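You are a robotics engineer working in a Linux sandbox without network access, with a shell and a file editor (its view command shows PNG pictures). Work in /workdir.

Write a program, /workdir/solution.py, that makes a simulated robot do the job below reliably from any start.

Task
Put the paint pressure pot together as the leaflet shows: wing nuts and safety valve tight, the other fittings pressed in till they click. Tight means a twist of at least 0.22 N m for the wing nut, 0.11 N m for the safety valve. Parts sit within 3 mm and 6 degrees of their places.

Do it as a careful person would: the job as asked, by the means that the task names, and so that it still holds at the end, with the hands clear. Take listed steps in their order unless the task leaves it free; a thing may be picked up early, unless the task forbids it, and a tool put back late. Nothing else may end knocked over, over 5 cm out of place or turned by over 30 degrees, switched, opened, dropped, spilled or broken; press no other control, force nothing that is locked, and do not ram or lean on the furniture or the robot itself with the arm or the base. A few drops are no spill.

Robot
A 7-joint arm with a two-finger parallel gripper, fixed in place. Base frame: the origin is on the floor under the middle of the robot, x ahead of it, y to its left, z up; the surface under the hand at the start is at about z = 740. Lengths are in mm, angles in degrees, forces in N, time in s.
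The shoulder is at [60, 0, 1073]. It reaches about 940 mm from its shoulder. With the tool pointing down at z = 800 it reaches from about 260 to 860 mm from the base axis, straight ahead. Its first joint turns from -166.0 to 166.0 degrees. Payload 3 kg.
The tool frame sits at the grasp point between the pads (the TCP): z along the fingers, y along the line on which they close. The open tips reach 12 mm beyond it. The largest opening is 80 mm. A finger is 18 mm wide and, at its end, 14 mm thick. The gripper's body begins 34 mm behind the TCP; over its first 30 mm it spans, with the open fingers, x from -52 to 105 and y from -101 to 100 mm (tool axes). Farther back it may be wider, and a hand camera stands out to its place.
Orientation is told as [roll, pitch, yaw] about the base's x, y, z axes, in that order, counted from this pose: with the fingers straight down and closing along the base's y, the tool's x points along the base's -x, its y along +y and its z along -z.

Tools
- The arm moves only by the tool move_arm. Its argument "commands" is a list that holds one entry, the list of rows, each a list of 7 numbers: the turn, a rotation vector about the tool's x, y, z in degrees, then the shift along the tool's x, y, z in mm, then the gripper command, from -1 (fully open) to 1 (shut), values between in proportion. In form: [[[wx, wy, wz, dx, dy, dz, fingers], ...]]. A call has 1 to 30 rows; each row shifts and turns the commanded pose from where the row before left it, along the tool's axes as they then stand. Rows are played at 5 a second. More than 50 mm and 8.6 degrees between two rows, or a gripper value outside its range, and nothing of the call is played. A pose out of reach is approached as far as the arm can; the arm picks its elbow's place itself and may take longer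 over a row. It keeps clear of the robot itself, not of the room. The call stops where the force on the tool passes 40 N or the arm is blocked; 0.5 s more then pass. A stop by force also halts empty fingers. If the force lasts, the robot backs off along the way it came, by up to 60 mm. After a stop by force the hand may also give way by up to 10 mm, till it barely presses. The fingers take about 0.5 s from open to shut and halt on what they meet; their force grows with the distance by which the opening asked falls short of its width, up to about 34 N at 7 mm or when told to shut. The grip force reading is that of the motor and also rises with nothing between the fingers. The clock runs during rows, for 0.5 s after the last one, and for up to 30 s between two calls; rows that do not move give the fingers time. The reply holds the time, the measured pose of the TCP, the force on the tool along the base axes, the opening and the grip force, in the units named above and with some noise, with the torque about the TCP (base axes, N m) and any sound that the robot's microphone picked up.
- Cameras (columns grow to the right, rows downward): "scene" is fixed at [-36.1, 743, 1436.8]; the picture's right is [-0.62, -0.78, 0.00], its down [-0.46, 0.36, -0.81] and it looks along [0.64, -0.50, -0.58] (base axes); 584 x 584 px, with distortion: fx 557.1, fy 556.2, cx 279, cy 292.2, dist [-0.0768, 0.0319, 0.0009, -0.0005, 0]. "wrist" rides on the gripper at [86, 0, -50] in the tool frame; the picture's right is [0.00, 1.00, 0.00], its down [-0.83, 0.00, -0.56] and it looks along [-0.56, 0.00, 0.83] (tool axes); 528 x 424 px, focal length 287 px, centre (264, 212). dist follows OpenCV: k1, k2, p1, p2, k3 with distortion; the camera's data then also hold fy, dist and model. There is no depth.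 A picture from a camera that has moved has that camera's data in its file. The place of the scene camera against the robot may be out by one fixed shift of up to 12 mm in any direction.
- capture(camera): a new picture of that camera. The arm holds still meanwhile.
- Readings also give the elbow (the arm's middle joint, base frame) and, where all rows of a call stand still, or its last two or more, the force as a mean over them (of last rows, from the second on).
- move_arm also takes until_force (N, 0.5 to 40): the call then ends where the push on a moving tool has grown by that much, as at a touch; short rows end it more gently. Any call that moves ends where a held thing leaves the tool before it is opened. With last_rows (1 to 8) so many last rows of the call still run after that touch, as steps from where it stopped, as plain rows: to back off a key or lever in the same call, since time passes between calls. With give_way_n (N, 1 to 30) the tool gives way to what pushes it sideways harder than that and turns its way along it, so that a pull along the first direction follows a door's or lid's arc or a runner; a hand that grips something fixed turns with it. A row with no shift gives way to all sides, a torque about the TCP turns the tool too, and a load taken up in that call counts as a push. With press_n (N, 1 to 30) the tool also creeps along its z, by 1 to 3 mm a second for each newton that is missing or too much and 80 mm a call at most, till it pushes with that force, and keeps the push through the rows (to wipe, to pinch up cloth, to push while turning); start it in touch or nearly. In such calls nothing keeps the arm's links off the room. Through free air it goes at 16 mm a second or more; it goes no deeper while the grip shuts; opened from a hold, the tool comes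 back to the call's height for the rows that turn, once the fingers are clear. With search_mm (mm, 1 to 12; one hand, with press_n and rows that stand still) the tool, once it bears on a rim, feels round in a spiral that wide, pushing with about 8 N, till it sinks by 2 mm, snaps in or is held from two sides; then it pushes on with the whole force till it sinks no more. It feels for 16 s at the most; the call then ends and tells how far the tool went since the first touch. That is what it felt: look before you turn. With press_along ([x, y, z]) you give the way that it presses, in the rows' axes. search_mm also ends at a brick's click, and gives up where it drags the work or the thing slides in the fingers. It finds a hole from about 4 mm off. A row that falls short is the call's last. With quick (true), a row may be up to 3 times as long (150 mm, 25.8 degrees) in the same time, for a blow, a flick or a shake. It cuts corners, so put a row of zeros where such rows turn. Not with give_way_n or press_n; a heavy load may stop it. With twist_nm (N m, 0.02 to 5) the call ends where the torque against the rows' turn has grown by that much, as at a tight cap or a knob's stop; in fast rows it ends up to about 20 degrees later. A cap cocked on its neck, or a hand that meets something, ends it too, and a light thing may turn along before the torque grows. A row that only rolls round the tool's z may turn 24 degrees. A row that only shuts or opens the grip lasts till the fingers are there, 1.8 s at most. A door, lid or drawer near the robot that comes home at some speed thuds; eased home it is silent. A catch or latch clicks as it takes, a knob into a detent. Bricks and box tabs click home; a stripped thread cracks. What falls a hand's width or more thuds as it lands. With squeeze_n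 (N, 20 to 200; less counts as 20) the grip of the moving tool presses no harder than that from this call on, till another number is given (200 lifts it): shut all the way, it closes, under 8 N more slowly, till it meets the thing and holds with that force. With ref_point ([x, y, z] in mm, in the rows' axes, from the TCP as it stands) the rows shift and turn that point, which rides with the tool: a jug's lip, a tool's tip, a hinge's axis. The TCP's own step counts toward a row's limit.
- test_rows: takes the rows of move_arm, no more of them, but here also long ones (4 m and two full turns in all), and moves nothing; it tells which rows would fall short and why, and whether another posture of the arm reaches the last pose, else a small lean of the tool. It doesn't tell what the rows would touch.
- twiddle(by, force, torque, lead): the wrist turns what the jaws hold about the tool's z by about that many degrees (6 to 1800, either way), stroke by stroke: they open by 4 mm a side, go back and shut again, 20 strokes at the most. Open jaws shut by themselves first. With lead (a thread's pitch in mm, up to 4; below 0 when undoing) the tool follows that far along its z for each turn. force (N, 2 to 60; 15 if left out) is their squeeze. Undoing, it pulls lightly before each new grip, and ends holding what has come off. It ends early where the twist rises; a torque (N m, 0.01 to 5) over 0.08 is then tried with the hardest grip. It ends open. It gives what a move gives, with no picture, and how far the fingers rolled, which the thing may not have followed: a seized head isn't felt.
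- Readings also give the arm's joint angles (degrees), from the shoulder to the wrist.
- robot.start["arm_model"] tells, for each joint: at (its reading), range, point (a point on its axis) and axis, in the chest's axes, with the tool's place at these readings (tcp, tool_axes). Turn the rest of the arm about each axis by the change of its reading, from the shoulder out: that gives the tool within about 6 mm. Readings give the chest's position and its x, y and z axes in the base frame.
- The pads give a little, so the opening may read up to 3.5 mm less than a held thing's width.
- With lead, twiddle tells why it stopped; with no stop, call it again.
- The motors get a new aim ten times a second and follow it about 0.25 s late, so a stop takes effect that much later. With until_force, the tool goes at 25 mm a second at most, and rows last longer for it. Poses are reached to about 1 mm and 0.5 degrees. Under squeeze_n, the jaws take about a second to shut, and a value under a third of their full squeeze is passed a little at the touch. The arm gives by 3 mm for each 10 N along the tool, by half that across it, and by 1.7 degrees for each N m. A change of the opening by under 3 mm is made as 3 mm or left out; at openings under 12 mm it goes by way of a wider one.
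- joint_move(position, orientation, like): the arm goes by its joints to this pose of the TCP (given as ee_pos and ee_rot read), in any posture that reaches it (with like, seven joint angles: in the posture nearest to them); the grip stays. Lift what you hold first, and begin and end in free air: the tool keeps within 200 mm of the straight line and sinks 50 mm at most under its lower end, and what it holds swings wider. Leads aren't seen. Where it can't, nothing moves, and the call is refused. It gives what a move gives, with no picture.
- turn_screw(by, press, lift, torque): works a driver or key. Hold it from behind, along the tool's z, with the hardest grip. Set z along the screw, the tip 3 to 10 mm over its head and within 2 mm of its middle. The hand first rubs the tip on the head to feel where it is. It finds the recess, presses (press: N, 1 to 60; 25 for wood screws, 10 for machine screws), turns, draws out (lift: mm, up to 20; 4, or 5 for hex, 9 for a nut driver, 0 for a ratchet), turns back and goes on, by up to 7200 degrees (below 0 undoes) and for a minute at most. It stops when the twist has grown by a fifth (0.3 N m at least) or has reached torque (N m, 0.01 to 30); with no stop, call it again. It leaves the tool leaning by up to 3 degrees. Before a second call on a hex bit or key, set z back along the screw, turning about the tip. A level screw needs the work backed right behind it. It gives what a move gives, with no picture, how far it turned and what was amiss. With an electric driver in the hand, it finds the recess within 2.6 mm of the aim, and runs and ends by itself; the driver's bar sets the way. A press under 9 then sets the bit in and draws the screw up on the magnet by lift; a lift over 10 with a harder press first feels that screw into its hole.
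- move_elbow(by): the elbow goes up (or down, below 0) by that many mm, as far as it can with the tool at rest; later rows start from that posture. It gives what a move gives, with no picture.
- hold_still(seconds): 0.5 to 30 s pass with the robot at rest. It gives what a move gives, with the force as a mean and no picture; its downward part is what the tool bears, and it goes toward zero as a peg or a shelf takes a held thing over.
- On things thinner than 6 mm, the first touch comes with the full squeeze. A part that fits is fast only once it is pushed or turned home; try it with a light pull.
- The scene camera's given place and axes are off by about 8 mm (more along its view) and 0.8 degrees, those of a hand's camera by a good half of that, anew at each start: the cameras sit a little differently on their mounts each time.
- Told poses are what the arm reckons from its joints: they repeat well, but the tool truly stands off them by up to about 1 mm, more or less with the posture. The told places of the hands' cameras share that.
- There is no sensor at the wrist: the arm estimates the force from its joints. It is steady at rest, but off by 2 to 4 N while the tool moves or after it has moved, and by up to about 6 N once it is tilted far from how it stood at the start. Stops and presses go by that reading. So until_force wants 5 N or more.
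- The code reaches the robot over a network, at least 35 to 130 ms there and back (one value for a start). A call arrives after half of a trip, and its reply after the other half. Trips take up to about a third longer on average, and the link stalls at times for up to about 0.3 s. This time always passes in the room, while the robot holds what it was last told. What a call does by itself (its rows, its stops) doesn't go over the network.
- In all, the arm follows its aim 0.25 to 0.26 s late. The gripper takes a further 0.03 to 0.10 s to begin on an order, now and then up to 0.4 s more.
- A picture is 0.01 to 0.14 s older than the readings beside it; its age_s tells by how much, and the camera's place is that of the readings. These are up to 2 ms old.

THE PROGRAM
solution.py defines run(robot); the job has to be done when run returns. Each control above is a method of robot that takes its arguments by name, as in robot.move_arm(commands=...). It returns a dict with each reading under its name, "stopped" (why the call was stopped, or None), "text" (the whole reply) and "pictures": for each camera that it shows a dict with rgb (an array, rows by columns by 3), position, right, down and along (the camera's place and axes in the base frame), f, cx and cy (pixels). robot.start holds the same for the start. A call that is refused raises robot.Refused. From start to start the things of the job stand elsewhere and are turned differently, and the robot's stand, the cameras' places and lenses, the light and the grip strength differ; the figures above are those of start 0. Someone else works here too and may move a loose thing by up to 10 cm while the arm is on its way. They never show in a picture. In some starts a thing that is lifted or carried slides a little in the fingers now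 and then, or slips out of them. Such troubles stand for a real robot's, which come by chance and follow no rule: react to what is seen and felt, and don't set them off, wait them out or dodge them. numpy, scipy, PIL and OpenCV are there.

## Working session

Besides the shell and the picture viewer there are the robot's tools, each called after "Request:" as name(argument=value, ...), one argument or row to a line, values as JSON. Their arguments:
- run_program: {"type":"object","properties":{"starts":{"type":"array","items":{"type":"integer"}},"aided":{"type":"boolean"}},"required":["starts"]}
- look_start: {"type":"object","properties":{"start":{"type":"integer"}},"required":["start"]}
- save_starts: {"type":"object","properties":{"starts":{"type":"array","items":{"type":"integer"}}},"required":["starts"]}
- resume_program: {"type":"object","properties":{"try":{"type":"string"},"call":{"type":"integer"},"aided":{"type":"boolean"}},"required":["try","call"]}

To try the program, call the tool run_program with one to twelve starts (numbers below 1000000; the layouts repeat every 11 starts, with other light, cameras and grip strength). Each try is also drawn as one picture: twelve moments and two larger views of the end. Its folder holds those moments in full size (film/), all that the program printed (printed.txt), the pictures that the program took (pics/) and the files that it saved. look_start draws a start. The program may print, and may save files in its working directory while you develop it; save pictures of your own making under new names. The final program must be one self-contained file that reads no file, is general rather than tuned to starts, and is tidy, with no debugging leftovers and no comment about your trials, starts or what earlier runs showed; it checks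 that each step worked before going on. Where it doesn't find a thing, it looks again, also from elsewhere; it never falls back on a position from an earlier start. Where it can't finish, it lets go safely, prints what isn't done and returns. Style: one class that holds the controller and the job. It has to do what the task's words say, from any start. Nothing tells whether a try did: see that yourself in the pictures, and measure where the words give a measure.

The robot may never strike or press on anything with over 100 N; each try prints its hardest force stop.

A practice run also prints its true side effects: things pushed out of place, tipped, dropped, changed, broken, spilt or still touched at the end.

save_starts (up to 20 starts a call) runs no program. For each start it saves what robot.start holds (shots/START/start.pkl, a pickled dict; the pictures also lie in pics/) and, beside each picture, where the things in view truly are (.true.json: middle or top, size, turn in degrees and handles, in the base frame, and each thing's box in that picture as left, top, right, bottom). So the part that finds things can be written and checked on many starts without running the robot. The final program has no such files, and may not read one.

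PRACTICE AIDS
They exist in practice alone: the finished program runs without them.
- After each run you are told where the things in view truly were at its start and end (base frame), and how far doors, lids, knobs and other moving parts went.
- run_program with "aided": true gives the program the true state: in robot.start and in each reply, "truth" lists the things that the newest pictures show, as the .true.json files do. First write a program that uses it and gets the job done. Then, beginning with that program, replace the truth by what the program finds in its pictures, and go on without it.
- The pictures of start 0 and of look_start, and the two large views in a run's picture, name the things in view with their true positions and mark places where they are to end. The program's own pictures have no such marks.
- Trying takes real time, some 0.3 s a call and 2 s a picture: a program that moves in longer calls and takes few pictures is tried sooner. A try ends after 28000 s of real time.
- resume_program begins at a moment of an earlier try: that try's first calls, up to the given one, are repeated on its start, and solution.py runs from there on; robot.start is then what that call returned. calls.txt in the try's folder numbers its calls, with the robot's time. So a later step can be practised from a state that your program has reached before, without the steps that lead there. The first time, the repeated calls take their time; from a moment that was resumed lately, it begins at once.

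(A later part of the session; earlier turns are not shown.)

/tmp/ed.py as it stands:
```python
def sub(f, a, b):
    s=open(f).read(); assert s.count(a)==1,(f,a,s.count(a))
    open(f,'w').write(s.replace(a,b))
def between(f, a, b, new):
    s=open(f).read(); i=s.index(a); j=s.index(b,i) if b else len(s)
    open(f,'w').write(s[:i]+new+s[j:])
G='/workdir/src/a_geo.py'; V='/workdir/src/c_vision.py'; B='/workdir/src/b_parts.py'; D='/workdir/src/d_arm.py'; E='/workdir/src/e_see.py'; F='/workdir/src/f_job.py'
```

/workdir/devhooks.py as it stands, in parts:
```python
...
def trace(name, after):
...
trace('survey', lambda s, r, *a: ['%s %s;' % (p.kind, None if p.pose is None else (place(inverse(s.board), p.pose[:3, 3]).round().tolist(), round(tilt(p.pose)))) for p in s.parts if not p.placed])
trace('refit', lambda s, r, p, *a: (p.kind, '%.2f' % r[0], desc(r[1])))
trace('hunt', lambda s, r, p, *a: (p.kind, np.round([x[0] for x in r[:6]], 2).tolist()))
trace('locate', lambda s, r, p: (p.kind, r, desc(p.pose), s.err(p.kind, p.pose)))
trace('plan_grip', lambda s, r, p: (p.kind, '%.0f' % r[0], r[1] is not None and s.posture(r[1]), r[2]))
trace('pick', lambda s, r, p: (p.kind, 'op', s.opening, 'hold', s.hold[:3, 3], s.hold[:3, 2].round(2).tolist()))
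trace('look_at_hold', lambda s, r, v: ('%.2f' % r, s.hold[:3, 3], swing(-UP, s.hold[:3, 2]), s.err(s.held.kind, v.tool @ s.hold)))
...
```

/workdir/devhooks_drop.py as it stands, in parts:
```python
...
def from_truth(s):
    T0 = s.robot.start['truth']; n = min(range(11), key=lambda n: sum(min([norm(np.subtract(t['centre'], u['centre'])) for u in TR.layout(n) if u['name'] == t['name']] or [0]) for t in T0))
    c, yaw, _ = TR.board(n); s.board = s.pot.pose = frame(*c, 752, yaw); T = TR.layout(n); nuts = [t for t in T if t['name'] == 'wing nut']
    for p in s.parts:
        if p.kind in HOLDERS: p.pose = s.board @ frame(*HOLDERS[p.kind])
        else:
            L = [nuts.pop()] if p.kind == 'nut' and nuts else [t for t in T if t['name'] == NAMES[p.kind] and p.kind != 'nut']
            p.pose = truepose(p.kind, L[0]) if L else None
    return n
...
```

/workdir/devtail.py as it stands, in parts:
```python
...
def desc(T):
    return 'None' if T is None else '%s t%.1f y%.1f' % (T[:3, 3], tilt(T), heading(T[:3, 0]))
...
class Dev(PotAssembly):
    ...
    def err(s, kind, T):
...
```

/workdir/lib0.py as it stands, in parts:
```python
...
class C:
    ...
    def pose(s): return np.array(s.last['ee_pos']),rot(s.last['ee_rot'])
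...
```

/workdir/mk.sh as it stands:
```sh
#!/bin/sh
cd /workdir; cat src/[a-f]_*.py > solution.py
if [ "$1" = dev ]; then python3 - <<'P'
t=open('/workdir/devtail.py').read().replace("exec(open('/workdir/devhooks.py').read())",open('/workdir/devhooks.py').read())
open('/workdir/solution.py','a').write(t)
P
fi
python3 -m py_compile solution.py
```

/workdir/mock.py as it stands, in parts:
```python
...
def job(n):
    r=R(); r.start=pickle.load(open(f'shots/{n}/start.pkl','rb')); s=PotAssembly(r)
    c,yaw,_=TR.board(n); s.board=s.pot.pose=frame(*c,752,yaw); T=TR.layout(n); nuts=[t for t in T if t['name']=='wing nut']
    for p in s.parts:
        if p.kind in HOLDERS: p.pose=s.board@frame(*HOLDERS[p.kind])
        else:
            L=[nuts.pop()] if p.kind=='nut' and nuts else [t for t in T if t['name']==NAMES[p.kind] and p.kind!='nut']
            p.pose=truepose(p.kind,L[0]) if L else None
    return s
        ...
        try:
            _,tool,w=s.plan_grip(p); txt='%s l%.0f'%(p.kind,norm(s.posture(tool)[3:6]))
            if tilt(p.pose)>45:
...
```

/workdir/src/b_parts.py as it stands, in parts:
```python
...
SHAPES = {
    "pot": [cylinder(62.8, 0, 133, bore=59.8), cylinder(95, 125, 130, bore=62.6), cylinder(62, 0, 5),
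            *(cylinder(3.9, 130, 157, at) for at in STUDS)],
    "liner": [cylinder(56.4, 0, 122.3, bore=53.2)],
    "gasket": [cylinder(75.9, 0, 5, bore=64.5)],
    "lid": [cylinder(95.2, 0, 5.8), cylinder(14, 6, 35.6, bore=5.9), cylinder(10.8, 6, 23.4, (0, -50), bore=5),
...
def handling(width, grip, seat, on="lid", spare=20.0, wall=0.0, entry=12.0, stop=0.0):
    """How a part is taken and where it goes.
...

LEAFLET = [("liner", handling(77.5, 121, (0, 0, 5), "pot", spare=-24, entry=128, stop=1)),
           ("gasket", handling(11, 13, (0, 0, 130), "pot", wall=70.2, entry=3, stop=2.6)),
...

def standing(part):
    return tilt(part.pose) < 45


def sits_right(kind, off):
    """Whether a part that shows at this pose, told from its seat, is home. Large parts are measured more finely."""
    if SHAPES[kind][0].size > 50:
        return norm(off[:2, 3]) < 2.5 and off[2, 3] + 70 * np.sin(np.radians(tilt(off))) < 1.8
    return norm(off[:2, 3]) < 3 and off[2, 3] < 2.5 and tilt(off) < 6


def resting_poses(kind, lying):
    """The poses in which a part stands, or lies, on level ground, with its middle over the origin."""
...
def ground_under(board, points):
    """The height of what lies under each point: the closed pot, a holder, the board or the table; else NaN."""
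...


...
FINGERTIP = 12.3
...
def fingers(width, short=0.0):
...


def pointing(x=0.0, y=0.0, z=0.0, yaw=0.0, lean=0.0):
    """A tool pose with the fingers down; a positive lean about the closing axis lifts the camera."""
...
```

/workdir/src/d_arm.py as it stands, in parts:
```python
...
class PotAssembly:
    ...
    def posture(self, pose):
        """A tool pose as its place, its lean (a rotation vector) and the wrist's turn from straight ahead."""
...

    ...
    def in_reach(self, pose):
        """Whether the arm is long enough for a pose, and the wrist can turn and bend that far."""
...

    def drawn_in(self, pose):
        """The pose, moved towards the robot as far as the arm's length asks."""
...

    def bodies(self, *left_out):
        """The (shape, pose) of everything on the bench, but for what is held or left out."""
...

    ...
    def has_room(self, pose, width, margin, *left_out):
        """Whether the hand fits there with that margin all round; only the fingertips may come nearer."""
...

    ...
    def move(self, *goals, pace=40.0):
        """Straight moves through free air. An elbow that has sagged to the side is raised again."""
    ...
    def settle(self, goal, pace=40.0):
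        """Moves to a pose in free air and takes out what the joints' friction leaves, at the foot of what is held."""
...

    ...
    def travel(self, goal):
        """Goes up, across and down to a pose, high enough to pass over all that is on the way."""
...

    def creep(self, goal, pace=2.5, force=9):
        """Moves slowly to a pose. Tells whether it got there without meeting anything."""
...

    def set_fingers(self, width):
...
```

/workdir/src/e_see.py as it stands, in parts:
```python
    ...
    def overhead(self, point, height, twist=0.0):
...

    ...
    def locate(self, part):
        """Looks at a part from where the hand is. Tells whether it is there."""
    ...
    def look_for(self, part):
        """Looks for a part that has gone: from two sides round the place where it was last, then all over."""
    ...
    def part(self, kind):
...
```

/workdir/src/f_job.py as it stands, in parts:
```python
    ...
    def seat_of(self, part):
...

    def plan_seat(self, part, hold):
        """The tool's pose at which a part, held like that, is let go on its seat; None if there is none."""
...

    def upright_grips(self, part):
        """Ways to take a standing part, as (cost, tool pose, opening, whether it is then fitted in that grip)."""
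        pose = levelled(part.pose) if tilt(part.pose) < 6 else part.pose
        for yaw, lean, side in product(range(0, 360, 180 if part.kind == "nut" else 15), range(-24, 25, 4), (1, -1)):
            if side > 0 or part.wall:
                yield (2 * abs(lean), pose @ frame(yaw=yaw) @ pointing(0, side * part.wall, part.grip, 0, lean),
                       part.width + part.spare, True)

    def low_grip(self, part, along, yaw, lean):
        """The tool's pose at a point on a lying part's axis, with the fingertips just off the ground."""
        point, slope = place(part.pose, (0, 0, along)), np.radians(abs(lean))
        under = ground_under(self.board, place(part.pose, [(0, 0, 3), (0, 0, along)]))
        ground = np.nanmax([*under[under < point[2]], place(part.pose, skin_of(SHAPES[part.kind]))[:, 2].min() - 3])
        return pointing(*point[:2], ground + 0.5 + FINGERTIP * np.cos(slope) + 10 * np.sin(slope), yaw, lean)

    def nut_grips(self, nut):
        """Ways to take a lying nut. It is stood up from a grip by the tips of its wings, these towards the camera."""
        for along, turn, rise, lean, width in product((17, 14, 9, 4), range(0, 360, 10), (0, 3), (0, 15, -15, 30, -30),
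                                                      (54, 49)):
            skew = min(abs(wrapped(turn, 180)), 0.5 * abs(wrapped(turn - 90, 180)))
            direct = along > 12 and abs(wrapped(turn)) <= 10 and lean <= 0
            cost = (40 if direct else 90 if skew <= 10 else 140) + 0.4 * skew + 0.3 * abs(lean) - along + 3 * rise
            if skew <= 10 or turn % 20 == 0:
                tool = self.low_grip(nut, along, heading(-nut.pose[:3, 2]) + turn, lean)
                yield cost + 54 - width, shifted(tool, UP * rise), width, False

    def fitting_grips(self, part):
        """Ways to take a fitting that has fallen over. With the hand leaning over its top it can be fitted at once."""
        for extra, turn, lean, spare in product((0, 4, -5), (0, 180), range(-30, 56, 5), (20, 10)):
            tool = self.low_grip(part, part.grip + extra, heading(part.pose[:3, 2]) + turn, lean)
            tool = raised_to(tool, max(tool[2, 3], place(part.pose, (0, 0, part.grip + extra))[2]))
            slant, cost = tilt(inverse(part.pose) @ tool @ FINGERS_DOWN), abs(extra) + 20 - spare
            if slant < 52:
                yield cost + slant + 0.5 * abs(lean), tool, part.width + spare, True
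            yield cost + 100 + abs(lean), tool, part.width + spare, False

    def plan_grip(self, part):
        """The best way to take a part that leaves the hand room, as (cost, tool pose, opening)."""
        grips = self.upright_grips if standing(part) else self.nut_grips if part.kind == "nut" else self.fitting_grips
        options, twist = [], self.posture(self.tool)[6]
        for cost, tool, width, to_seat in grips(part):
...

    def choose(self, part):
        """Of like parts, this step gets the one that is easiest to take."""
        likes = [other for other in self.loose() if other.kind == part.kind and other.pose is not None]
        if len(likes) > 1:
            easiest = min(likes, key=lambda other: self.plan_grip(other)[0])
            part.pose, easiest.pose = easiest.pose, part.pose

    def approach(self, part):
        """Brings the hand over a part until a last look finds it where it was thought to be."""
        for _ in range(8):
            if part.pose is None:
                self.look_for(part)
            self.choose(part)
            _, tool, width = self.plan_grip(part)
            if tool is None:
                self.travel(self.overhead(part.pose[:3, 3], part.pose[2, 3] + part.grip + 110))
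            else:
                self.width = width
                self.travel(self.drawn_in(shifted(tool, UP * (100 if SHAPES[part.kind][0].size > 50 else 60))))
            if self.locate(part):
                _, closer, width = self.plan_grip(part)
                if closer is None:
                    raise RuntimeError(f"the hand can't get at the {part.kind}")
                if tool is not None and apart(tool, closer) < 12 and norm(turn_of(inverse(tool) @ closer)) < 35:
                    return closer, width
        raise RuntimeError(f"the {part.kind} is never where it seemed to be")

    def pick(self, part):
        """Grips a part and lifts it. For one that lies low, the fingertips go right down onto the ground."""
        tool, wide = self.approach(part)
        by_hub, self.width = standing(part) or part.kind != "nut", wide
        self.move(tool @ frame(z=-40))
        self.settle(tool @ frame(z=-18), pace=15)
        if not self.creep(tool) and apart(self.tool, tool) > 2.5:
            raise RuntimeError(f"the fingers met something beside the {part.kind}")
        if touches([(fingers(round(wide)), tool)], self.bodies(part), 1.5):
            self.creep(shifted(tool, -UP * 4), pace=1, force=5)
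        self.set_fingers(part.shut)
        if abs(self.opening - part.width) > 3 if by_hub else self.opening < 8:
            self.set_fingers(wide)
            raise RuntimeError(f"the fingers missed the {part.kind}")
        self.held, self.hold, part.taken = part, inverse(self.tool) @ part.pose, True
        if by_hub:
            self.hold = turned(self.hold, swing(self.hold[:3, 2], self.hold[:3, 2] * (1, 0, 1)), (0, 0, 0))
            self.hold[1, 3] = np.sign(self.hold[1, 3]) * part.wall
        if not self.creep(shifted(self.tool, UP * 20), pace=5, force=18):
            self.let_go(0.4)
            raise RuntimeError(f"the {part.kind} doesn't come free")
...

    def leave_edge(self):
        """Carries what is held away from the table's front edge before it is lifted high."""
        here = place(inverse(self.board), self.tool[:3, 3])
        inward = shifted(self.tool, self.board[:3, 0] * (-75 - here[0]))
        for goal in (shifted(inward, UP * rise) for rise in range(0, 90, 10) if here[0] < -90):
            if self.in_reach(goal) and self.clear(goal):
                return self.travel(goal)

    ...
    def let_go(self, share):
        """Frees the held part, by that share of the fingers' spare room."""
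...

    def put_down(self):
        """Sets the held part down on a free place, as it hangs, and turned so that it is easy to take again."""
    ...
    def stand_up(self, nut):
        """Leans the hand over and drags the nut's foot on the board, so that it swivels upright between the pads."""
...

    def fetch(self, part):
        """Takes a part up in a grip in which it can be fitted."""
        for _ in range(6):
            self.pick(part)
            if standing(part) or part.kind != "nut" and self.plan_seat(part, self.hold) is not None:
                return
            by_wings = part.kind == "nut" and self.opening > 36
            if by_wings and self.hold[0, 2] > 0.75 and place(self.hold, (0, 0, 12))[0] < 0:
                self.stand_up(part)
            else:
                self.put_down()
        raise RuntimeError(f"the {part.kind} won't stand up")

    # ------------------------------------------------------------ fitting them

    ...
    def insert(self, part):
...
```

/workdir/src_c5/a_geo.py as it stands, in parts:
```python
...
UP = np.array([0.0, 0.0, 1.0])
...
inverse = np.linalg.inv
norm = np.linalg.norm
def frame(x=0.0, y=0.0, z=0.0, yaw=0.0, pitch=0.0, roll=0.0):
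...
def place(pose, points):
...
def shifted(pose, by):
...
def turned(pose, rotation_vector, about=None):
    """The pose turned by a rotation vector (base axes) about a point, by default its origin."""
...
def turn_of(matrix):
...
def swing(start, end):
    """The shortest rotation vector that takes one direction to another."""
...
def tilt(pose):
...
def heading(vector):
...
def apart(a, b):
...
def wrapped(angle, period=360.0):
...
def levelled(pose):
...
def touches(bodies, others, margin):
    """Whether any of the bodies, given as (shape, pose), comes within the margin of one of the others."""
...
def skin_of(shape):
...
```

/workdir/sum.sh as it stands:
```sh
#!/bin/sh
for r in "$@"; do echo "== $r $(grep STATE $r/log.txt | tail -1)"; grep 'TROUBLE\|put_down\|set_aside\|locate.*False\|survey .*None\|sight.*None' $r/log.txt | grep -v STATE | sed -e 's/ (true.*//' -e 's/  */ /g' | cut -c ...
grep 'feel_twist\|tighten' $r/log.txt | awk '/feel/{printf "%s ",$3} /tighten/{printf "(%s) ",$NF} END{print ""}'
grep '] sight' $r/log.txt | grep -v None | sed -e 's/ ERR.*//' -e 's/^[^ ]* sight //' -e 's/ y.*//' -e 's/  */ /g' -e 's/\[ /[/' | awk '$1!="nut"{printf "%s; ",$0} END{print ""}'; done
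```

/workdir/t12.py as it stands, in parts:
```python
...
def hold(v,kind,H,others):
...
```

```bash
cd /workdir && nproc && sed -i "s/if p.kind in HOLDERS: p.pose=s.board@frame/if p.kind in HOLDERS and p.kind!='gauge': p.pose=s.board@frame/" mock.py && sed -i "s/if p.kind in HOLDERS: p.pose/if p.kind in HOLDERS and p.kind!='gauge': p.pose/" devhooks_drop.py devhooks_pinch.py && (python3 mock.py 0 1 2 3 4 5 & python3 mock.py 6 7 8 9 10; wait)
cat > mock2.py <<'P'
"""planning for fallen fittings"""
from mock import *
rng=np.random.default_rng(int(sys.argv[1]))
for n in map(int,sys.argv[2:]):
  for kind in ('valve','tube','gauge','regulator','knob'):
    s=job(n); out=[]
    for p in s.parts:
        if p.kind==kind: break
        p.pose=s.seat_of(p); p.placed=True
    for k in range(6):
        while True:
            P=resting_poses(kind,True); T=shifted(P[rng.integers(len(P))],place(s.board,(rng.uniform(-120,40),rng.uniform(-380,-100),0)))
            p.pose=None
            if not touches([(SHAPES[kind],shifted(T,UP*1.5))],s.bodies(),1): break
        p.pose=T; t0=time.time(); c,tool,w=s.plan_grip(p)
        out.append('%.0f/l%.0f/%.0fs'%(c,-1 if tool is None else norm(s.posture(tool)[3:6]),time.time()-t0))
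    print(n,kind,out,flush=True)
P
python3 mock2.py 1 0 10 & python3 mock2.py 2 8 2; wait
```

```text
2
6 liner l0 tw67; gasket l0 tw55; lid l0 tw7; nut l0 RELAY l0 tw45; nut l0 tw47; nut l0 direct l0 tw46; nut l0 RELAY l0 tw38; valve l0 tw41; tube l0 tw48; gauge l0 tw46; regulator l0 tw42; knob l0 tw47
0 liner l0 tw62; gasket l0 tw18; lid l0 tw32; nut l0 direct l0 tw41; nut l0 direct l0 tw43; nut l0 direct l0 tw42; nut l0 direct l0 tw34; valve l0 tw36; tube l0 tw49; gauge l0 tw47; regulator l0 tw47; knob l0 tw47
7 liner l0 tw66; gasket l0 tw55; lid l0 tw66; nut l0 RELAY l0 tw44; nut l0 direct l0 tw47; nut l0 direct l0 tw46; nut l0 direct l0 tw37; valve l0 tw35; tube l0 tw47; gauge l0 tw41; regulator l0 tw41; knob l0 tw41
1 liner l0 tw67; gasket l0 tw22; lid l0 tw-8; FAIL nut; nut l0 RELAY l0 tw47; nut l0 direct l0 tw46; nut l0 direct l0 tw38; valve l0 tw36; tube l0 tw43; gauge l0 tw41; regulator l0 tw47; knob l0 tw47
8 liner l0 tw56; gasket l0 tw51; lid l0 tw1; nut l30 RELAY l0 tw49 2s; nut l0 direct l0 tw43; nut l0 direct l0 tw41; nut l0 direct l0 tw32; valve l0 tw30; tube l0 tw42; gauge l0 tw41; regulator l0 tw46; knob l0 tw46
2 liner l4 tw71; gasket l0 tw31; lid l0 tw41; nut l0 RELAY l0 tw41; nut l0 direct l0 tw41; nut l0 direct l0 tw41; nut l0 direct l0 tw42; valve l0 tw46; tube l0 tw43; gauge l0 tw45; regulator l0 tw46; knob l0 tw41
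9 liner l0 tw61; gasket l0 tw51; lid l0 tw61; FAIL nut; FAIL nut 2s; FAIL nut; nut l0 direct l0 tw33; valve l0 tw30; tube l0 tw42; gauge l0 tw41; regulator l0 tw46; knob l0 tw41
3 liner l0 tw62; gasket l0 tw51; lid l0 tw32; FAIL nut; nut l0 direct l0 tw43; nut l0 direct l0 tw42; nut l0 RELAY l0 tw34; valve l0 tw36; tube l0 tw44; gauge l0 tw47; regulator l0 tw47; knob l0 tw42
10 liner l8 tw73; gasket l0 tw23; lid l16 tw53; nut l0 RELAY l0 tw47; nut l0 direct l4 tw27; nut l0 direct l0 tw47; nut l0 RELAY l8 tw19; valve l0 tw37; tube l0 tw49; gauge l0 tw42; regulator l0 tw43; knob l0 tw48
4 liner l16 tw68; gasket l0 tw52; lid l8 tw3; nut l15 direct l0 tw42; nut l0 direct l0 tw43; nut l0 RELAY l0 tw42; nut l0 direct l0 tw35; valve l0 tw37; tube l0 tw45; gauge l0 tw42; regulator l0 tw48; knob l0 tw48
5 liner l16 tw68; gasket l0 tw52; lid l0 tw18; nut l0 direct l0 tw42; nut l0 direct l0 tw44; nut l0 direct l0 tw43; nut l15 RELAY l0 tw35; valve l0 tw37; tube l0 tw45; gauge l0 tw42; regulator l0 tw48; knob l0 tw43
0 valve ['103/l0/0s', '103/l0/0s', 'inf/l-1/0s', '88/l45/0s', '101/l0/0s', '101/l0/0s']
8 valve ['inf/l-1/1s', '106/l5/0s', 'inf/l-1/1s', '126/l10/0s', '103/l0/0s', 'inf/l-1/0s']
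0 tube ['inf/l-1/1s', '103/l0/0s', '85/l45/0s', '87/l40/0s', 'inf/l-1/0s', 'inf/l-1/1s']
8 tube ['101/l0/0s', 'inf/l-1/0s', 'inf/l-1/0s', '103/l0/0s', '107/l0/0s', 'inf/l-1/0s']
8 gauge ['inf/l-1/0s', '101/l0/0s', '124/l5/0s', 'inf/l-1/0s', '81/l45/0s', '113/l0/0s']
0 gauge ['39/l45/0s', '102/l0/0s', 'inf/l-1/1s', 'inf/l-1/0s', 'inf/l-1/0s', 'inf/l-1/0s']
0 regulator ['101/l0/0s', '78/l40/0s', 'inf/l-1/1s', 'inf/l-1/1s', '101/l0/0s', '101/l0/0s']
8 regulator ['inf/l-1/0s', 'inf/l-1/1s', '74/l40/0s', '73/l40/0s', '74/l40/0s', 'inf/l-1/0s']
0 knob ['inf/l-1/0s', '101/l0/0s', 'inf/l-1/0s', 'inf/l-1/0s', '85/l40/0s', 'inf/l-1/1s']
8 knob ['88/l40/0s', 'inf/l-1/1s', '134/l25/0s', 'inf/l-1/0s', '101/l0/0s', '107/l0/0s']
2 valve ['103/l0/0s', '106/l0/0s', 'inf/l-1/1s', 'inf/l-1/0s', 'inf/l-1/0s', '101/l0/0s']
10 valve ['inf/l-1/0s', '103/l0/0s', 'inf/l-1/0s', 'inf/l-1/1s', '101/l0/0s', '103/l0/0s']
10 tube ['inf/l-1/0s', 'inf/l-1/0s', '146/l30/1s', '88/l40/0s', '86/l45/0s', 'inf/l-1/0s']
2 tube ['101/l0/0s', 'inf/l-1/0s', '136/l5/0s', '157/l35/1s', '111/l0/0s', '101/l0/0s']
10 gauge ['106/l0/0s', '100/l0/0s', 'inf/l-1/0s', 'inf/l-1/0s', '102/l0/0s', '46/l35/0s']
2 gauge ['77/l25/0s', 'inf/l-1/0s', '101/l0/0s', 'inf/l-1/0s', 'inf/l-1/1s', '41/l35/0s']
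10 regulator ['69/l50/0s', '103/l0/0s', '89/l40/0s', 'inf/l-1/0s', '115/l15/0s', '103/l0/0s']
2 regulator ['inf/l-1/0s', '103/l0/0s', 'inf/l-1/1s', '103/l0/0s', 'inf/l-1/0s', '101/l0/0s']
10 knob ['103/l0/0s', '103/l0/0s', 'inf/l-1/0s', '88/l40/0s', 'inf/l-1/0s', '108/l5/0s']
2 knob ['106/l5/0s', 'inf/l-1/0s', 'inf/l-1/0s', 'inf/l-1/0s', 'inf/l-1/0s', 'inf/l-1/0s']
```

```bash
cd /workdir && cat > /tmp/dbg.py <<'P'
import sys; sys.path.insert(0,'/workdir')
from mock import *
np.set_printoptions(precision=1,suppress=True)
for n in (1,3,9):
    s=job(n)
    for p in s.parts[:3]: p.pose=s.seat_of(p); p.placed=True
    for p in s.parts[3:7]:
        c,tool,w=s.plan_grip(p); print(n,place(inverse(s.board),p.pose[:3,3]),'axis',heading(p.pose[:3,2]),tilt(p.pose),c)
    print([(p.kind,place(inverse(s.board),p.pose[:3,3])) for p in s.parts if p.kind in('gauge','knob')])
P
python3 /tmp/dbg.py
```

```text
1 [-158.3   81.8    8. ] axis -104.0 89.99999999999999 75.09814414538297
1 [-131.7  271.     8. ] axis -81.0 90.0 79.09814414538297
1 [-129.1  304.     8. ] axis 5.000000000000002 90.0 75.62305688602805
1 [-71.9 373.7   8. ] axis -75.0 90.0 25.977391149883957
[('gauge', array([-209. , -243. ,   -0.1])), ('knob', array([-229. ,  -36. ,   -4.1]))]
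3 [-209.1  116.7    8. ] axis -74.0 90.0 25.345580376954985
3 [-140.8  263.8    8. ] axis 28.000000000000007 90.0 29.039678155810645
3 [-122.1  391.     8. ] axis 5.000000000000002 90.0 27.874835568552637
3 [-157.3  353.1    8. ] axis 165.00000000000003 90.0 74.06768774025073
[('gauge', array([-223. , -316. ,  -12.1])), ('knob', array([-141. ,  212. ,    0.9]))]
9 [-212.1  148.8    8. ] axis -3.999999999999997 90.0 27.11988776289062
9 [-184.4  418.1    8. ] axis -93.0 90.0 44.32383062626519
9 [-109.3  384.     8. ] axis 99.00000000000001 89.99999999999999 73.54723481309468
9 [-113.1  271.1    8. ] axis 170.0 90.0 26.553385299885612
[('gauge', array([-228. , -183. ,  -12.1])), ('knob', array([-123. ,  132. ,    0.9]))]
```

```bash
cd /workdir && python3 - <<'P'
exec(open('/tmp/ed.py').read())
between(F,'    def upright_grips','    def choose','''    def upright_grips(self, part):
        """Ways to take a standing part, as (cost, tool pose, opening, what is done with it next)."""
        pose = levelled(part.pose) if tilt(part.pose) < 6 else part.pose
        for yaw, lean, side in product(range(0, 360, 180 if part.kind == "nut" else 15), range(-24, 25, 4), (1, -1)):
            if side > 0 or part.wall:
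                tool = pose @ frame(yaw=yaw) @ pointing(0, side * part.wall, part.grip, 0, lean)
                yield 2 * abs(lean), tool, part.width + part.spare, "fit"

    def lying_grips(self, part):
        """Ways to take a part that lies on its side.

        A nut is best pinched by the tips of its wings, with these towards the camera, and then stood up. A fitting
        taken with the hand leaning over its top can be fitted in that grip. Else the part is laid down elsewhere.
        """
        nut, skin = part.kind == "nut", place(part.pose, skin_of(SHAPES[part.kind]))
        for along in (17, 14, 9, 4) if nut else (part.grip, part.grip + 4, *np.arange(part.grip - 8, 8, -20)):
            point = place(part.pose, (0, 0, along))
            under = ground_under(self.board, [point, place(part.pose, (0, 0, 3))])
            ground = max([skin[:, 2].min() - 3, *under[under < point[2]]])
            for turn, lean in product(range(-180, 180, 10), (0, 15, -15, 30, -30, 40, 45, 50)[:5 if nut else 8]):
                low = ground + 0.5 + FINGERTIP * np.cos(np.radians(lean)) + 10 * np.sin(np.radians(abs(lean)))
                tool = pointing(*point[:2], low if nut else max(low, point[2]),
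                                heading(part.pose[:3, 2]) + turn + 180 * nut, lean)
                local = place(inverse(tool), skin)
                width = 2 * np.abs(local[np.abs(local[:, 0]) < 16, 1]).max()
                skew = min(abs(wrapped(turn, 180)), 0.5 * abs(wrapped(turn - 90, 180)))
                then, cost = "lay", 90 if skew <= 10 else 140
                if nut and along > 12 and abs(turn) <= 10 and lean <= 0:
                    then, cost = "stand", 40
                elif not nut and along >= part.grip and abs(turn) <= 10 and tilt(part.pose) - lean < 52:
                    then, cost = "fit", tilt(part.pose) - lean
                cost += 0.4 * skew + 0.3 * abs(lean) + (-along if nut else 0.3 * abs(along - part.grip))
                for extra, spare, rise in ((0, 12 if nut else 20, 0), (6, 7 if nut else 10, 0), (9, 12, 3)):
                    if width + spare < 80:
                        yield cost + extra, shifted(tool, UP * rise), width + spare, then

    def plan_grip(self, part):
        """The best way to take a part that leaves the hand room; its cost is infinite if there is none."""
        options, twist = [], self.posture(self.tool)[6]
        for cost, tool, width, then in self.upright_grips(part) if standing(part) else self.lying_grips(part):
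            cost += 0.02 * (abs(self.posture(tool)[6] - twist) + abs(self.posture(tool)[6] - 45))
            options += [Record(cost=cost + extra, tool=tool, width=width, then=then, margin=margin)
                        for extra, margin in ((0, 6), (6, 3), (14, 1.5))]
        for grip in sorted(options, key=lambda grip: grip.cost):
            ways = ((grip.tool, grip.width), (grip.tool, part.width), (grip.tool @ frame(z=-25), grip.width))
            if (self.in_reach(grip.tool) and all(self.has_room(*way, grip.margin, part) for way in ways)
                    and (grip.then != "fit" or self.plan_seat(part, inverse(grip.tool) @ part.pose) is not None)):
                return grip
        return Record(cost=np.inf, tool=None)

''')
sub(F,'self.plan_grip(other)[0])','self.plan_grip(other).cost)')
between(F,'    def approach','    def leave_edge','''    def approach(self, part):
        """Brings the hand over a part until a last look finds it where it was thought to be. Gives the grip."""
        for _ in range(8):
            if part.pose is None:
                self.look_for(part)
            self.choose(part)
            planned = self.plan_grip(part)
            if planned.tool is None:
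                self.travel(self.overhead(part.pose[:3, 3], part.pose[2, 3] + part.grip + 110))
            else:
                self.width = planned.width
                self.travel(self.drawn_in(shifted(planned.tool, UP * (100 if is_large(part.kind) else 60))))
            if self.locate(part):
                grip = self.plan_grip(part)
                if grip.tool is None:
                    raise RuntimeError(f"the hand can't get at the {part.kind}")
                if (planned.tool is not None and apart(planned.tool, grip.tool) < 12
                        and norm(turn_of(inverse(planned.tool) @ grip.tool)) < 35):
                    return grip
        raise RuntimeError(f"the {part.kind} is never where it seemed to be")

    def pick(self, part, grip):
        """Grips a part and lifts it. For one that lies low, the fingertips go right down onto the ground."""
        self.width = grip.width
        self.move(grip.tool @ frame(z=-40))
        self.settle(grip.tool @ frame(z=-18), pace=15)
        if not self.creep(grip.tool) and apart(self.tool, grip.tool) > 2.5:
            raise RuntimeError(f"the fingers met something beside the {part.kind}")
        if touches([(fingers(round(grip.width)), grip.tool)], self.bodies(part), 1.5):
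            self.creep(shifted(grip.tool, -UP * 4), pace=1, force=5)
        self.set_fingers(part.shut)
        if abs(self.opening - part.width) > 3 if grip.then == "fit" else self.opening < 5:
            self.set_fingers(grip.width)
            raise RuntimeError(f"the fingers missed the {part.kind}")
        self.held, self.hold, part.taken = part, inverse(self.tool) @ part.pose, True
        if grip.then == "fit":
            self.hold = turned(self.hold, swing(self.hold[:3, 2], self.hold[:3, 2] * (1, 0, 1)), (0, 0, 0))
            self.hold[1, 3] = np.sign(self.hold[1, 3]) * part.wall
        if not self.creep(shifted(self.tool, UP * 20), pace=5, force=18):
            self.let_go(0.4)
            raise RuntimeError(f"the {part.kind} doesn't come free")
        self.leave_edge()

''')
between(F,'    def fetch','    # ------------------------------------------------------------ fitting them','''    def fetch(self, part):
        """Takes a part up in a grip in which it can be fitted."""
        for _ in range(6):
            grip = self.approach(part)
            self.pick(part, grip)
            if grip.then == "fit":
                return
            if grip.then == "stand" and self.opening > 36:
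                self.stand_up(part)
            else:
                self.put_down()
        raise RuntimeError(f"the {part.kind} won't stand up")

''')
sub(B,'''def standing(part):''','''def is_large(kind):
    return SHAPES[kind][0].size > 50


def standing(part):''')
sub(B,'''    if SHAPES[kind][0].size > 50:
        return norm(off''','''    if is_large(kind):
        return norm(off''')
sub(B,'''LEAFLET = [("liner", handling(77.5, 121, (0, 0, 5), "pot", spare=-24, entry=128, stop=1)),''','''LEAFLET = [("liner", handling(77.5, 121, (0, 0, 5), "pot", spare=-24, entry=128, stop=1)),''')
P
grep -n "size > 50" src/*.py
sed -i 's/_,tool,w=s.plan_grip(p); txt=/g=s.plan_grip(p); tool=g.tool; txt=/; s/h=inverse(tool)@p.pose; txt+=.*/txt+=" "+g.then+" %.0f w%.0f"%(g.cost,g.width)/; s/p.pose=s.board@frame(-110,240,0,30); _,tool,w=s.plan_grip(p); .*/p.pose=s.board@frame(0,340,0,30); tool=s.plan_grip(p).tool/' mock.py
sed -i "s/c,tool,w=s.plan_grip(p)/g=s.plan_grip(p); c,tool=g.cost,g.tool/; s/rng.uniform(-120,40),rng.uniform(-380,-100)/rng.uniform(-125,-10),rng.uniform(-400,-120)/" mock2.py
(python3 mock.py 0 1 2 3 4 5 & python3 mock.py 6 7 8 9 10; wait) | sed 's/valve.*//' ; python3 mock2.py 1 0 10 & python3 mock2.py 2 8 2; wait
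```

```text
src/b_parts.py:80:    return SHAPES[kind][0].size > 50
src/c_vision.py:214:    step = (6 if size > 50 else 3.3) * np.clip(min(norm(view.pose[:3, 3] - centre) for view in views) / 300, 0.6, 1)
6 liner l0 tw67; gasket l0 tw55; lid l0 tw7; nut l0 lay 75 w46 tw45; nut l0 tw47; nut l0 stand 24 w54 tw46; nut l0 lay 74 w54 tw38; 
0 liner l0 tw62; gasket l0 tw18; lid l0 tw32; nut l0 stand 37 w54 tw41; nut l0 stand 27 w54 tw43; nut l0 stand 26 w54 tw42; nut l0 stand 27 w54 tw44; 
7 liner l0 tw66; gasket l0 tw55; lid l0 tw66; nut l0 lay 98 w58 tw44; nut l0 stand 27 w54 tw47; nut l0 stand 27 w54 tw46; nut l0 stand 26 w54 tw37; 
1 liner l0 tw62; gasket l0 tw55; lid l0 tw-8; nut l0 lay 75 w46 tw45; nut l0 lay 79 w50 tw47; nut l0 stand 29 w54 tw46; nut l0 stand 26 w54 tw38; 
8 liner l0 tw56; gasket l0 tw51; lid l0 tw1; nut l30 lay 97 w44 tw49; nut l0 stand 25 w54 tw43; nut l0 stand 29 w54 tw41; nut l0 stand 24 w54 tw32; 
2 liner l4 tw71; gasket l0 tw31; lid l0 tw41; nut l0 lay 86 w43 tw41; nut l0 stand 28 w54 tw41; nut l0 stand 40 w54 tw41; nut l0 stand 27 w54 tw42; 
3 liner l0 tw62; gasket l0 tw51; lid l0 tw17; nut l0 stand 25 w54 tw41; nut l0 stand 29 w54 tw43; nut l0 stand 28 w54 tw42; nut l0 lay 74 w46 tw44; 
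9 liner l0 tw61; gasket l0 tw51; lid l0 tw61; nut l0 stand 27 w54 tw49; nut l0 stand 44 w54 tw43; nut l0 lay 74 w54 tw41; nut l0 stand 27 w54 tw33; 
4 liner l16 tw68; gasket l0 tw52; lid l8 tw3; nut l15 stand 33 w54 tw42; nut l0 stand 26 w54 tw83; nut l0 lay 75 w46 tw42; nut l0 stand 24 w54 tw95; 
5 liner l16 tw68; gasket l0 tw52; lid l0 tw18; nut l0 stand 24 w54 tw42; nut l0 stand 25 w54 tw44; nut l0 stand 25 w54 tw43; nut l15 lay 79 w46 tw45; 
0 valve ['79/l45/0s', '91/l0/0s', '91/l0/0s', '74/l50/0s', '94/l0/0s', '83/l45/0s']
8 valve ['179/l15/4s', '110/l30/1s', '80/l45/0s', '81/l50/0s', '91/l0/0s', '122/l40/1s']
8 tube ['91/l0/1s', '98/l15/1s', '103/l0/1s', '97/l0/1s', '92/l0/1s', '184/l15/4s']
8 gauge ['66/l40/0s', '67/l45/0s', '92/l0/0s', '156/l15/1s', '109/l0/1s', '110/l15/1s']
0 tube ['119/l0/1s', '202/l40/6s', '72/l40/1s', '83/l45/1s', '83/l40/1s', 'inf/l-1/7s']
0 gauge ['30/l45/0s', '71/l40/0s', '27/l50/0s', '109/l15/1s', '115/l15/1s', '39/l45/0s']
8 regulator ['108/l15/0s', '91/l0/0s', '85/l45/0s', '84/l50/0s', '172/l45/2s', '66/l40/0s']
0 regulator ['inf/l-1/3s', '63/l45/0s', '74/l45/0s', '106/l30/0s', '91/l0/0s', '61/l50/0s']
0 knob ['97/l0/0s', '91/l0/0s', '78/l40/0s', '105/l15/0s', '102/l15/0s', '68/l45/0s']
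8 knob ['74/l40/0s', '75/l40/0s', '161/l0/3s', 'inf/l-1/3s', '96/l15/0s', '101/l15/0s']
2 valve ['99/l15/0s', '94/l45/0s', '91/l0/0s', '102/l15/0s', '172/l15/3s', '82/l45/0s']
10 valve ['inf/l-1/4s', '106/l15/1s', '90/l0/0s', 'inf/l-1/3s', '165/l15/2s', '91/l0/0s']
2 tube ['inf/l-1/5s', '73/l40/1s', '130/l30/1s', '95/l15/1s', '91/l0/1s', '105/l15/1s']
2 gauge ['109/l0/0s', '99/l0/0s', '96/l0/0s', '103/l0/0s', '93/l0/0s', '38/l30/0s']
10 tube ['98/l0/1s', '202/l15/7s', '95/l0/1s', '91/l0/1s', '91/l0/1s', '93/l0/1s']
2 regulator ['68/l40/0s', '113/l15/1s', '97/l0/0s', '156/l15/1s', '117/l15/1s', '63/l40/0s']
2 knob ['91/l0/0s', '91/l0/0s', '75/l40/0s', '95/l0/0s', '91/l0/0s', '82/l45/0s']
10 gauge ['100/l0/0s', '105/l15/0s', '181/l30/2s', '92/l0/0s', '37/l40/0s', '56/l15/0s']
10 regulator ['72/l40/0s', '92/l0/0s', '94/l0/0s', '86/l40/0s', '120/l15/1s', '90/l0/0s']
10 knob ['91/l0/0s', '90/l0/0s', '97/l0/0s', '95/l0/0s', '75/l40/0s', '108/l0/1s']Traceback (most recent call last):
    m, n = a.shape[-2:]
    ^^^^
ValueError: not enough values to unpack (expected 2, got 0)

During handling of the above exception, another exception occurred:

Traceback (most recent call last):
  File "/workdir/mock.py", line 33, in <module>
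    st=s.plan_seat(p,inverse(tool)@p.pose); txt+=' tw%.0f'%s.posture(st)[6]
                     ~~~~~~~^^^^^^
numpy.linalg.LinAlgError: 0-dimensional array given. Array must be at least two-dimensional
```

```bash
cd /workdir && python3 - <<'P'
exec(open('/tmp/ed.py').read())
sub(F,"< 16, 1]).max()","< 16, 1]).max(initial=0)")
s=open('devhooks.py').read()
s=s.replace("trace('plan_grip', lambda s, r, p: (p.kind, '%.0f' % r[0], r[1] is not None and s.posture(r[1]), r[2]))","trace('plan_grip', lambda s, r, p: (p.kind, '%.0f' % r.cost, r.tool is not None and (s.posture(r.tool), round(r.width), r.then, r.margin)))")
s=s.replace("trace('pick', lambda s, r, p:","trace('look_for', lambda s, r, p: (p.kind, desc(p.pose), s.err(p.kind, p.pose)))\ntrace('pick', lambda s, r, p, g:")
s=s.replace("trace('refit', lambda s, r, p, *a: (p.kind, '%.2f' % r[0], desc(r[1])))","trace('refit', lambda s, r, p, *a: (p.kind, '%.2f' % r[0], desc(r[1])))")
open('devhooks.py','w').write(s); open('devhooks0.py','w').write(s)
P
cp /tmp/ed.py ed.py; ./mk.sh dev
```

```text
(no output)
```

Request:
run_program(
  starts=[59,67],
  aided=true,
)

```text
start 59: the program ran to its end; ended at 1523 s after 707 calls; force stops 0; side effects: none; picture: runs/032_start59/film.png
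truly, at the start (base frame, mm): pot liner middle [849.0, -303.0, 813.0], turned 78.0 degrees; lid gasket middle [796.0, -55.0, 766.0], turned -90.0 degrees; pot lid middle [771.0, 385.0, 782.0], turned -90.0 degrees; wing nut middle [645.0, 534.0, 760.0], turned -61.0 degrees; wing nut middle [555.0, 485.0, 760.0], turned -165.0 degrees; wing nut middle [628.0, 438.0, 760.0], turned 35.0 degrees; wing nut middle [568.0, 76.0, 760.0], turned -83.0 degrees; pickup tube middle [606.0, -25.0, 837.0], turned -90.0 degrees; air regulator middle [606.0, -90.0, 789.0], turned -90.0 degrees; regulator knob middle [546.0, 345.0, 763.0], turned 51.0 degrees; pressure gauge middle [696.0, -264.0, 773.0], turned 149.0 degrees; safety valve middle [606.0, -225.0, 785.0], turned -90.0 degrees
truly, at the end (base frame, mm): pot lid middle [756.0, 143.0, 905.0], turned -94.0 degrees; wing nut middle [819.0, 198.0, 904.0], turned 20.0 degrees; wing nut middle [702.0, 207.0, 904.0], turned -4.0 degrees; pickup tube middle [760.0, 189.0, 856.0], turned -74.0 degrees; air regulator middle [656.0, 385.0, 770.0], turned -132.0 degrees; regulator knob middle [546.0, 345.0, 763.0], turned 51.0 degrees; pressure pot middle [756.0, 144.0, 831.0], turned -95.0 degrees; paint pot board middle [721.0, 145.0, 776.0], turned -90.0 degrees; leaflet middle [1042.0, 433.0, 873.0], turned -89.0 degrees
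Trouble: there is no free place on the board
Trouble: the nut can't be fitted as it is held
Trouble: the regulator slipped out of the fingers
Trouble: the regulator doesn't show anywhere
Trouble: the arm fell short
Trouble: the arm fell short
Trouble: the arm fell short
Trouble: the arm fell short
Trouble: the arm fell short
Trouble: the arm fell short
Trouble: the arm fell short
Trouble: the arm fell short
Not done: regulator, knob.

start 67: the program ran to its end; ended at 1502 s after 680 calls; force stops 0; side effects: none; picture: runs/032_start67/film.png
truly, at the start (base frame, mm): pot liner middle [704.0, -323.0, 813.0], turned -51.0 degrees; lid gasket middle [746.0, -105.0, 766.0], turned -90.0 degrees; pot lid middle [721.0, 335.0, 782.0], turned -90.0 degrees; wing nut middle [637.0, 458.0, 760.0], turned 15.0 degrees; wing nut middle [588.0, 400.0, 760.0], turned 95.0 degrees; wing nut middle [576.0, 355.0, 760.0], turned 9.0 degrees; wing nut middle [545.0, 166.0, 760.0], turned -14.0 degrees; pickup tube middle [556.0, -75.0, 837.0], turned -90.0 degrees; air regulator middle [556.0, -140.0, 789.0], turned -90.0 degrees; regulator knob middle [477.0, 59.0, 758.0], turned -180.0 degrees; pressure gauge middle [497.0, -148.0, 773.0], turned 61.0 degrees; safety valve middle [556.0, -275.0, 785.0], turned -90.0 degrees; pressure pot middle [706.0, 95.0, 831.0], turned -90.0 degrees; paint pot board middle [671.0, 95.0, 776.0], turned -90.0 degrees
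truly, at the end (base frame, mm): pot lid middle [707.0, 97.0, 905.0], turned -94.0 degrees; wing nut middle [651.0, 160.0, 904.0], turned -1.0 degrees; wing nut middle [760.0, 34.0, 904.0], turned 17.0 degrees; wing nut middle [768.0, 151.0, 904.0], turned 9.0 degrees; wing nut middle [643.0, 42.0, 904.0], turned -174.0 degrees; pickup tube middle [710.0, 143.0, 856.0], turned -64.0 degrees; air regulator middle [707.0, 97.0, 940.0], turned -94.0 degrees; regulator knob middle [707.0, 97.0, 971.0], turned -137.0 degrees; pressure gauge middle [703.0, 47.0, 918.0], turned 77.0 degrees; safety valve middle [657.0, 100.0, 919.0], turned -79.0 degrees; pressure pot middle [706.0, 97.0, 831.0], turned -94.0 degrees; paint pot board middle [671.0, 95.0, 776.0], turned -90.0 degrees
Trouble: there is no free place on the board
Trouble: the nut can't be fitted as it is held
Trouble: the nut slipped out of the fingers
Trouble: there is no free place on the board
Trouble: the nut slipped out of the fingers
Trouble: there is no free place on the board
Trouble: there is no free place on the board
Trouble: the nut can't be fitted as it is held
Trouble: the nut slipped out of the fingers
The pot is put together.
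```

```bash
cd /workdir; N=30 ./sum.sh runs/032_*; grep -v 'refit\|look_at_pot' runs/032_start59/log.txt | awk '/regulator slipped/{f=1} f' | cut -c1-200 | head -40
```

```text
== runs/032_start59 [535] STATE gauge t 1074.4 cpu 103
[263] TROUBLE in stand_up there is no free place on the board
[265] TROUBLE in bring the nut can't be fitted as it is held
[270] put_down
[270] set_aside
[353] put_down
[545] TROUBLE in bring the regulator slipped out of the fingers
[561] locate regulator False None 
[586] put_down
[600] put_down
[603] locate regulator False None 
[616] survey regulator None; knob ([-210.0, 199.0, -2.0], 3);
[616] TROUBLE in look_for the regulator doesn't show anywhere
[630] locate regulator False None 
[644] TROUBLE in survey the arm fell short
[655] TROUBLE in survey the arm fell short
[666] TROUBLE in survey the arm fell short
[677] TROUBLE in survey the arm fell short
[688] TROUBLE in survey the arm fell short
[704] TROUBLE in survey the arm fell short
0.39 0.85 (2221) 0.02 0.43 0.88 (2187) 0.74 (2209) 0.61 (2194) 1.00 (2229) 1.18 (2198) 0.91 (2219) 0.77 (2204) 0.62 (1083) 
liner [0.4 -1. -0. ] t0.1; gasket [0.7 -0.6 -0. ] t0.2; lid [-0.5 -0.1 -0. ] t0.1; valve [0.2 0.6 -0.9] t0.2; tube [0.1 0.6 -0.9] t0.2; gauge [0.2 0.4 -0.4] t0.1; 
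== runs/032_start67 [679] STATE knob t 1500.3 cpu 216
[162] put_down
[170] TROUBLE in stand_up there is no free place on the board
[172] TROUBLE in bring the nut can't be fitted as it is held
[177] put_down
[177] set_aside
[186] TROUBLE in pick the nut slipped out of the fingers
[206] put_down
[214] TROUBLE in stand_up there is no free place on the board
[219] put_down
[219] set_aside
[303] put_down
[313] TROUBLE in pick the nut slipped out of the fingers
[329] TROUBLE in stand_up there is no free place on the board
[334] put_down
[334] set_aside
[344] TROUBLE in stand_up there is no free place on the board
[346] TROUBLE in bring the nut can't be fitted as it is held
[351] put_down
[351] set_aside
[397] TROUBLE in stand_up the nut slipped out of the fingers
0.84 (2223) 0.82 (2193) 0.76 (2203) 0.68 (2200) 1.08 (2232) 1.02 (2205) 0.94 (2212) 0.85 (2212) 0.53 (1102) 
liner [1.4 -0. -0.2] t0.1; gasket [1.8 -0.5 0.1] t0.1; lid [0.8 0.3 0.2] t0.1; valve [-0.3 -0.2 0.4] t0.3; tube [0.4 0.4 -0.2] t0.0; gauge [-0.2 -0.2 -0.3] t0.3; regulator [0.6 0.8 -0.7] t0.4; knob [-0.8 -1.5 0.2] t0.8; 
[545] TROUBLE in bring the regulator slipped out of the fingers
[551] hunt regulator [0.24, 0.23, 0.22, 0.22, 0.22, 0.21]
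[559] hunt regulator [0.44, 0.36, 0.35, 0.32, 0.3, 0.29]
[559] hunt knob [0.88, 0.69, 0.46, 0.44, 0.39, 0.27]
[559] survey regulator ([88.0, -495.0, 6.0], 87); knob ([-210.0, 200.0, -1.0], 2);
[559] look_for regulator [ 845.5 -347.8  758.2] t86.6 y179.9 ERR [ 188.5 -224.7  -11.9] (true t79 y-101.0)
[559] plan_grip regulator inf False
[561] hunt regulator [0.36, 0.35, 0.16, 0.16, 0.15, 0.14]
[561] locate regulator False None 
[565] hunt regulator [0.17, 0.17, 0.16, 0.16, 0.15, 0.15]
[573] hunt regulator [0.52, 0.52, 0.37, 0.36, 0.36, 0.35]
[573] hunt knob [0.85, 0.84, 0.63, 0.57, 0.57, 0.57]
[573] survey regulator ([-126.0, -232.0, 27.0], 105); knob ([-210.0, 200.0, -1.0], 2);
[573] look_for regulator [630.9 -84.8 779. ] t104.8 y80.1 ERR [ 4.6  0.9 -1.2] (true t79 y-101.0)
[573] plan_grip regulator 96 (array([664.2, -90.6, 770.1,   0. ,  -0. ,   0. ,   8.6]), 61, 'lay', 6)
[575] hunt regulator [0.49, 0.48, 0.48, 0.48, 0.2, 0.11]
[575] locate regulator True [633.5 -85.3 775.8] t102.6 y79.6 ERR [ 7.4  0.1 -3.2] (true t79 y-101.0)
[575] plan_grip regulator 95 (array([667.1, -91.5, 768.2,   0. ,  -0. ,   0. ,   8.2]), 61, 'lay', 6)
[581] pick regulator op 36.7 hold [33.7  5.8 -7.6] [-0.96, -0.16, 0.22]
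[586] put_down
[586] plan_grip regulator 91 (array([651. , 385.9, 768.9,   0. ,  -0. ,   0. , 105.3]), 56, 'lay', 6)
[588] hunt regulator [0.56, 0.48, 0.48, 0.48, 0.22, 0.17]
[588] locate regulator True [641.8 399.9 768.2] t89.9 y52.2 ERR [ 0.3  1.2 -1.7] (true t90 y52.0)
[588] plan_grip regulator 91 (array([669.5, 378.4, 768.3,   0. ,  -0. ,   0. , 110.3]), 56, 'lay', 6)
[588] plan_grip regulator 91 (array([669.5, 378.4, 768.3,   0. ,  -0. ,   0. , 110.3]), 56, 'lay', 6)
[590] hunt regulator [0.61, 0.54, 0.54, 0.54, 0.21, 0.19]
[590] locate regulator True [641.4 400.1 768.3] t90.1 y52.1 ERR [-0.2  1.3 -1.7] (true t90 y52.0)
[590] plan_grip regulator 91 (array([669. , 378.6, 768.3,   0. ,  -0. ,   0. , 110.2]), 56, 'lay', 6)
[596] pick regulator op 34.8 hold [-35.9   0.3  -0.1] [1.0, 0.01, 0.0]
[600] put_down
[600] plan_grip regulator 73 (array([651.7, 387.4, 771. , -26.5, -42.4,   0. , 114.7]), 54, 'fit', 6)
[603] hunt regulator [0.39, 0.36, 0.29, 0.25, 0.21, 0.2]
[603] locate regulator False None 
[607] hunt regulator [0.37, 0.35, 0.26, 0.22, 0.21, 0.2]
[616] hunt regulator [0.35, 0.32, 0.31, 0.31, 0.26, 0.26]
[616] hunt knob [0.91, 0.77, 0.62, 0.62, 0.4, 0.39]
[616] survey regulator None; knob ([-210.0, 199.0, -2.0], 3);
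[616] TROUBLE in look_for the regulator doesn't show anywhere
[626] hunt regulator [0.41, 0.4, 0.37, 0.36, 0.36, 0.35]
[626] hunt knob [0.84, 0.8, 0.71, 0.63, 0.58, 0.58]
```

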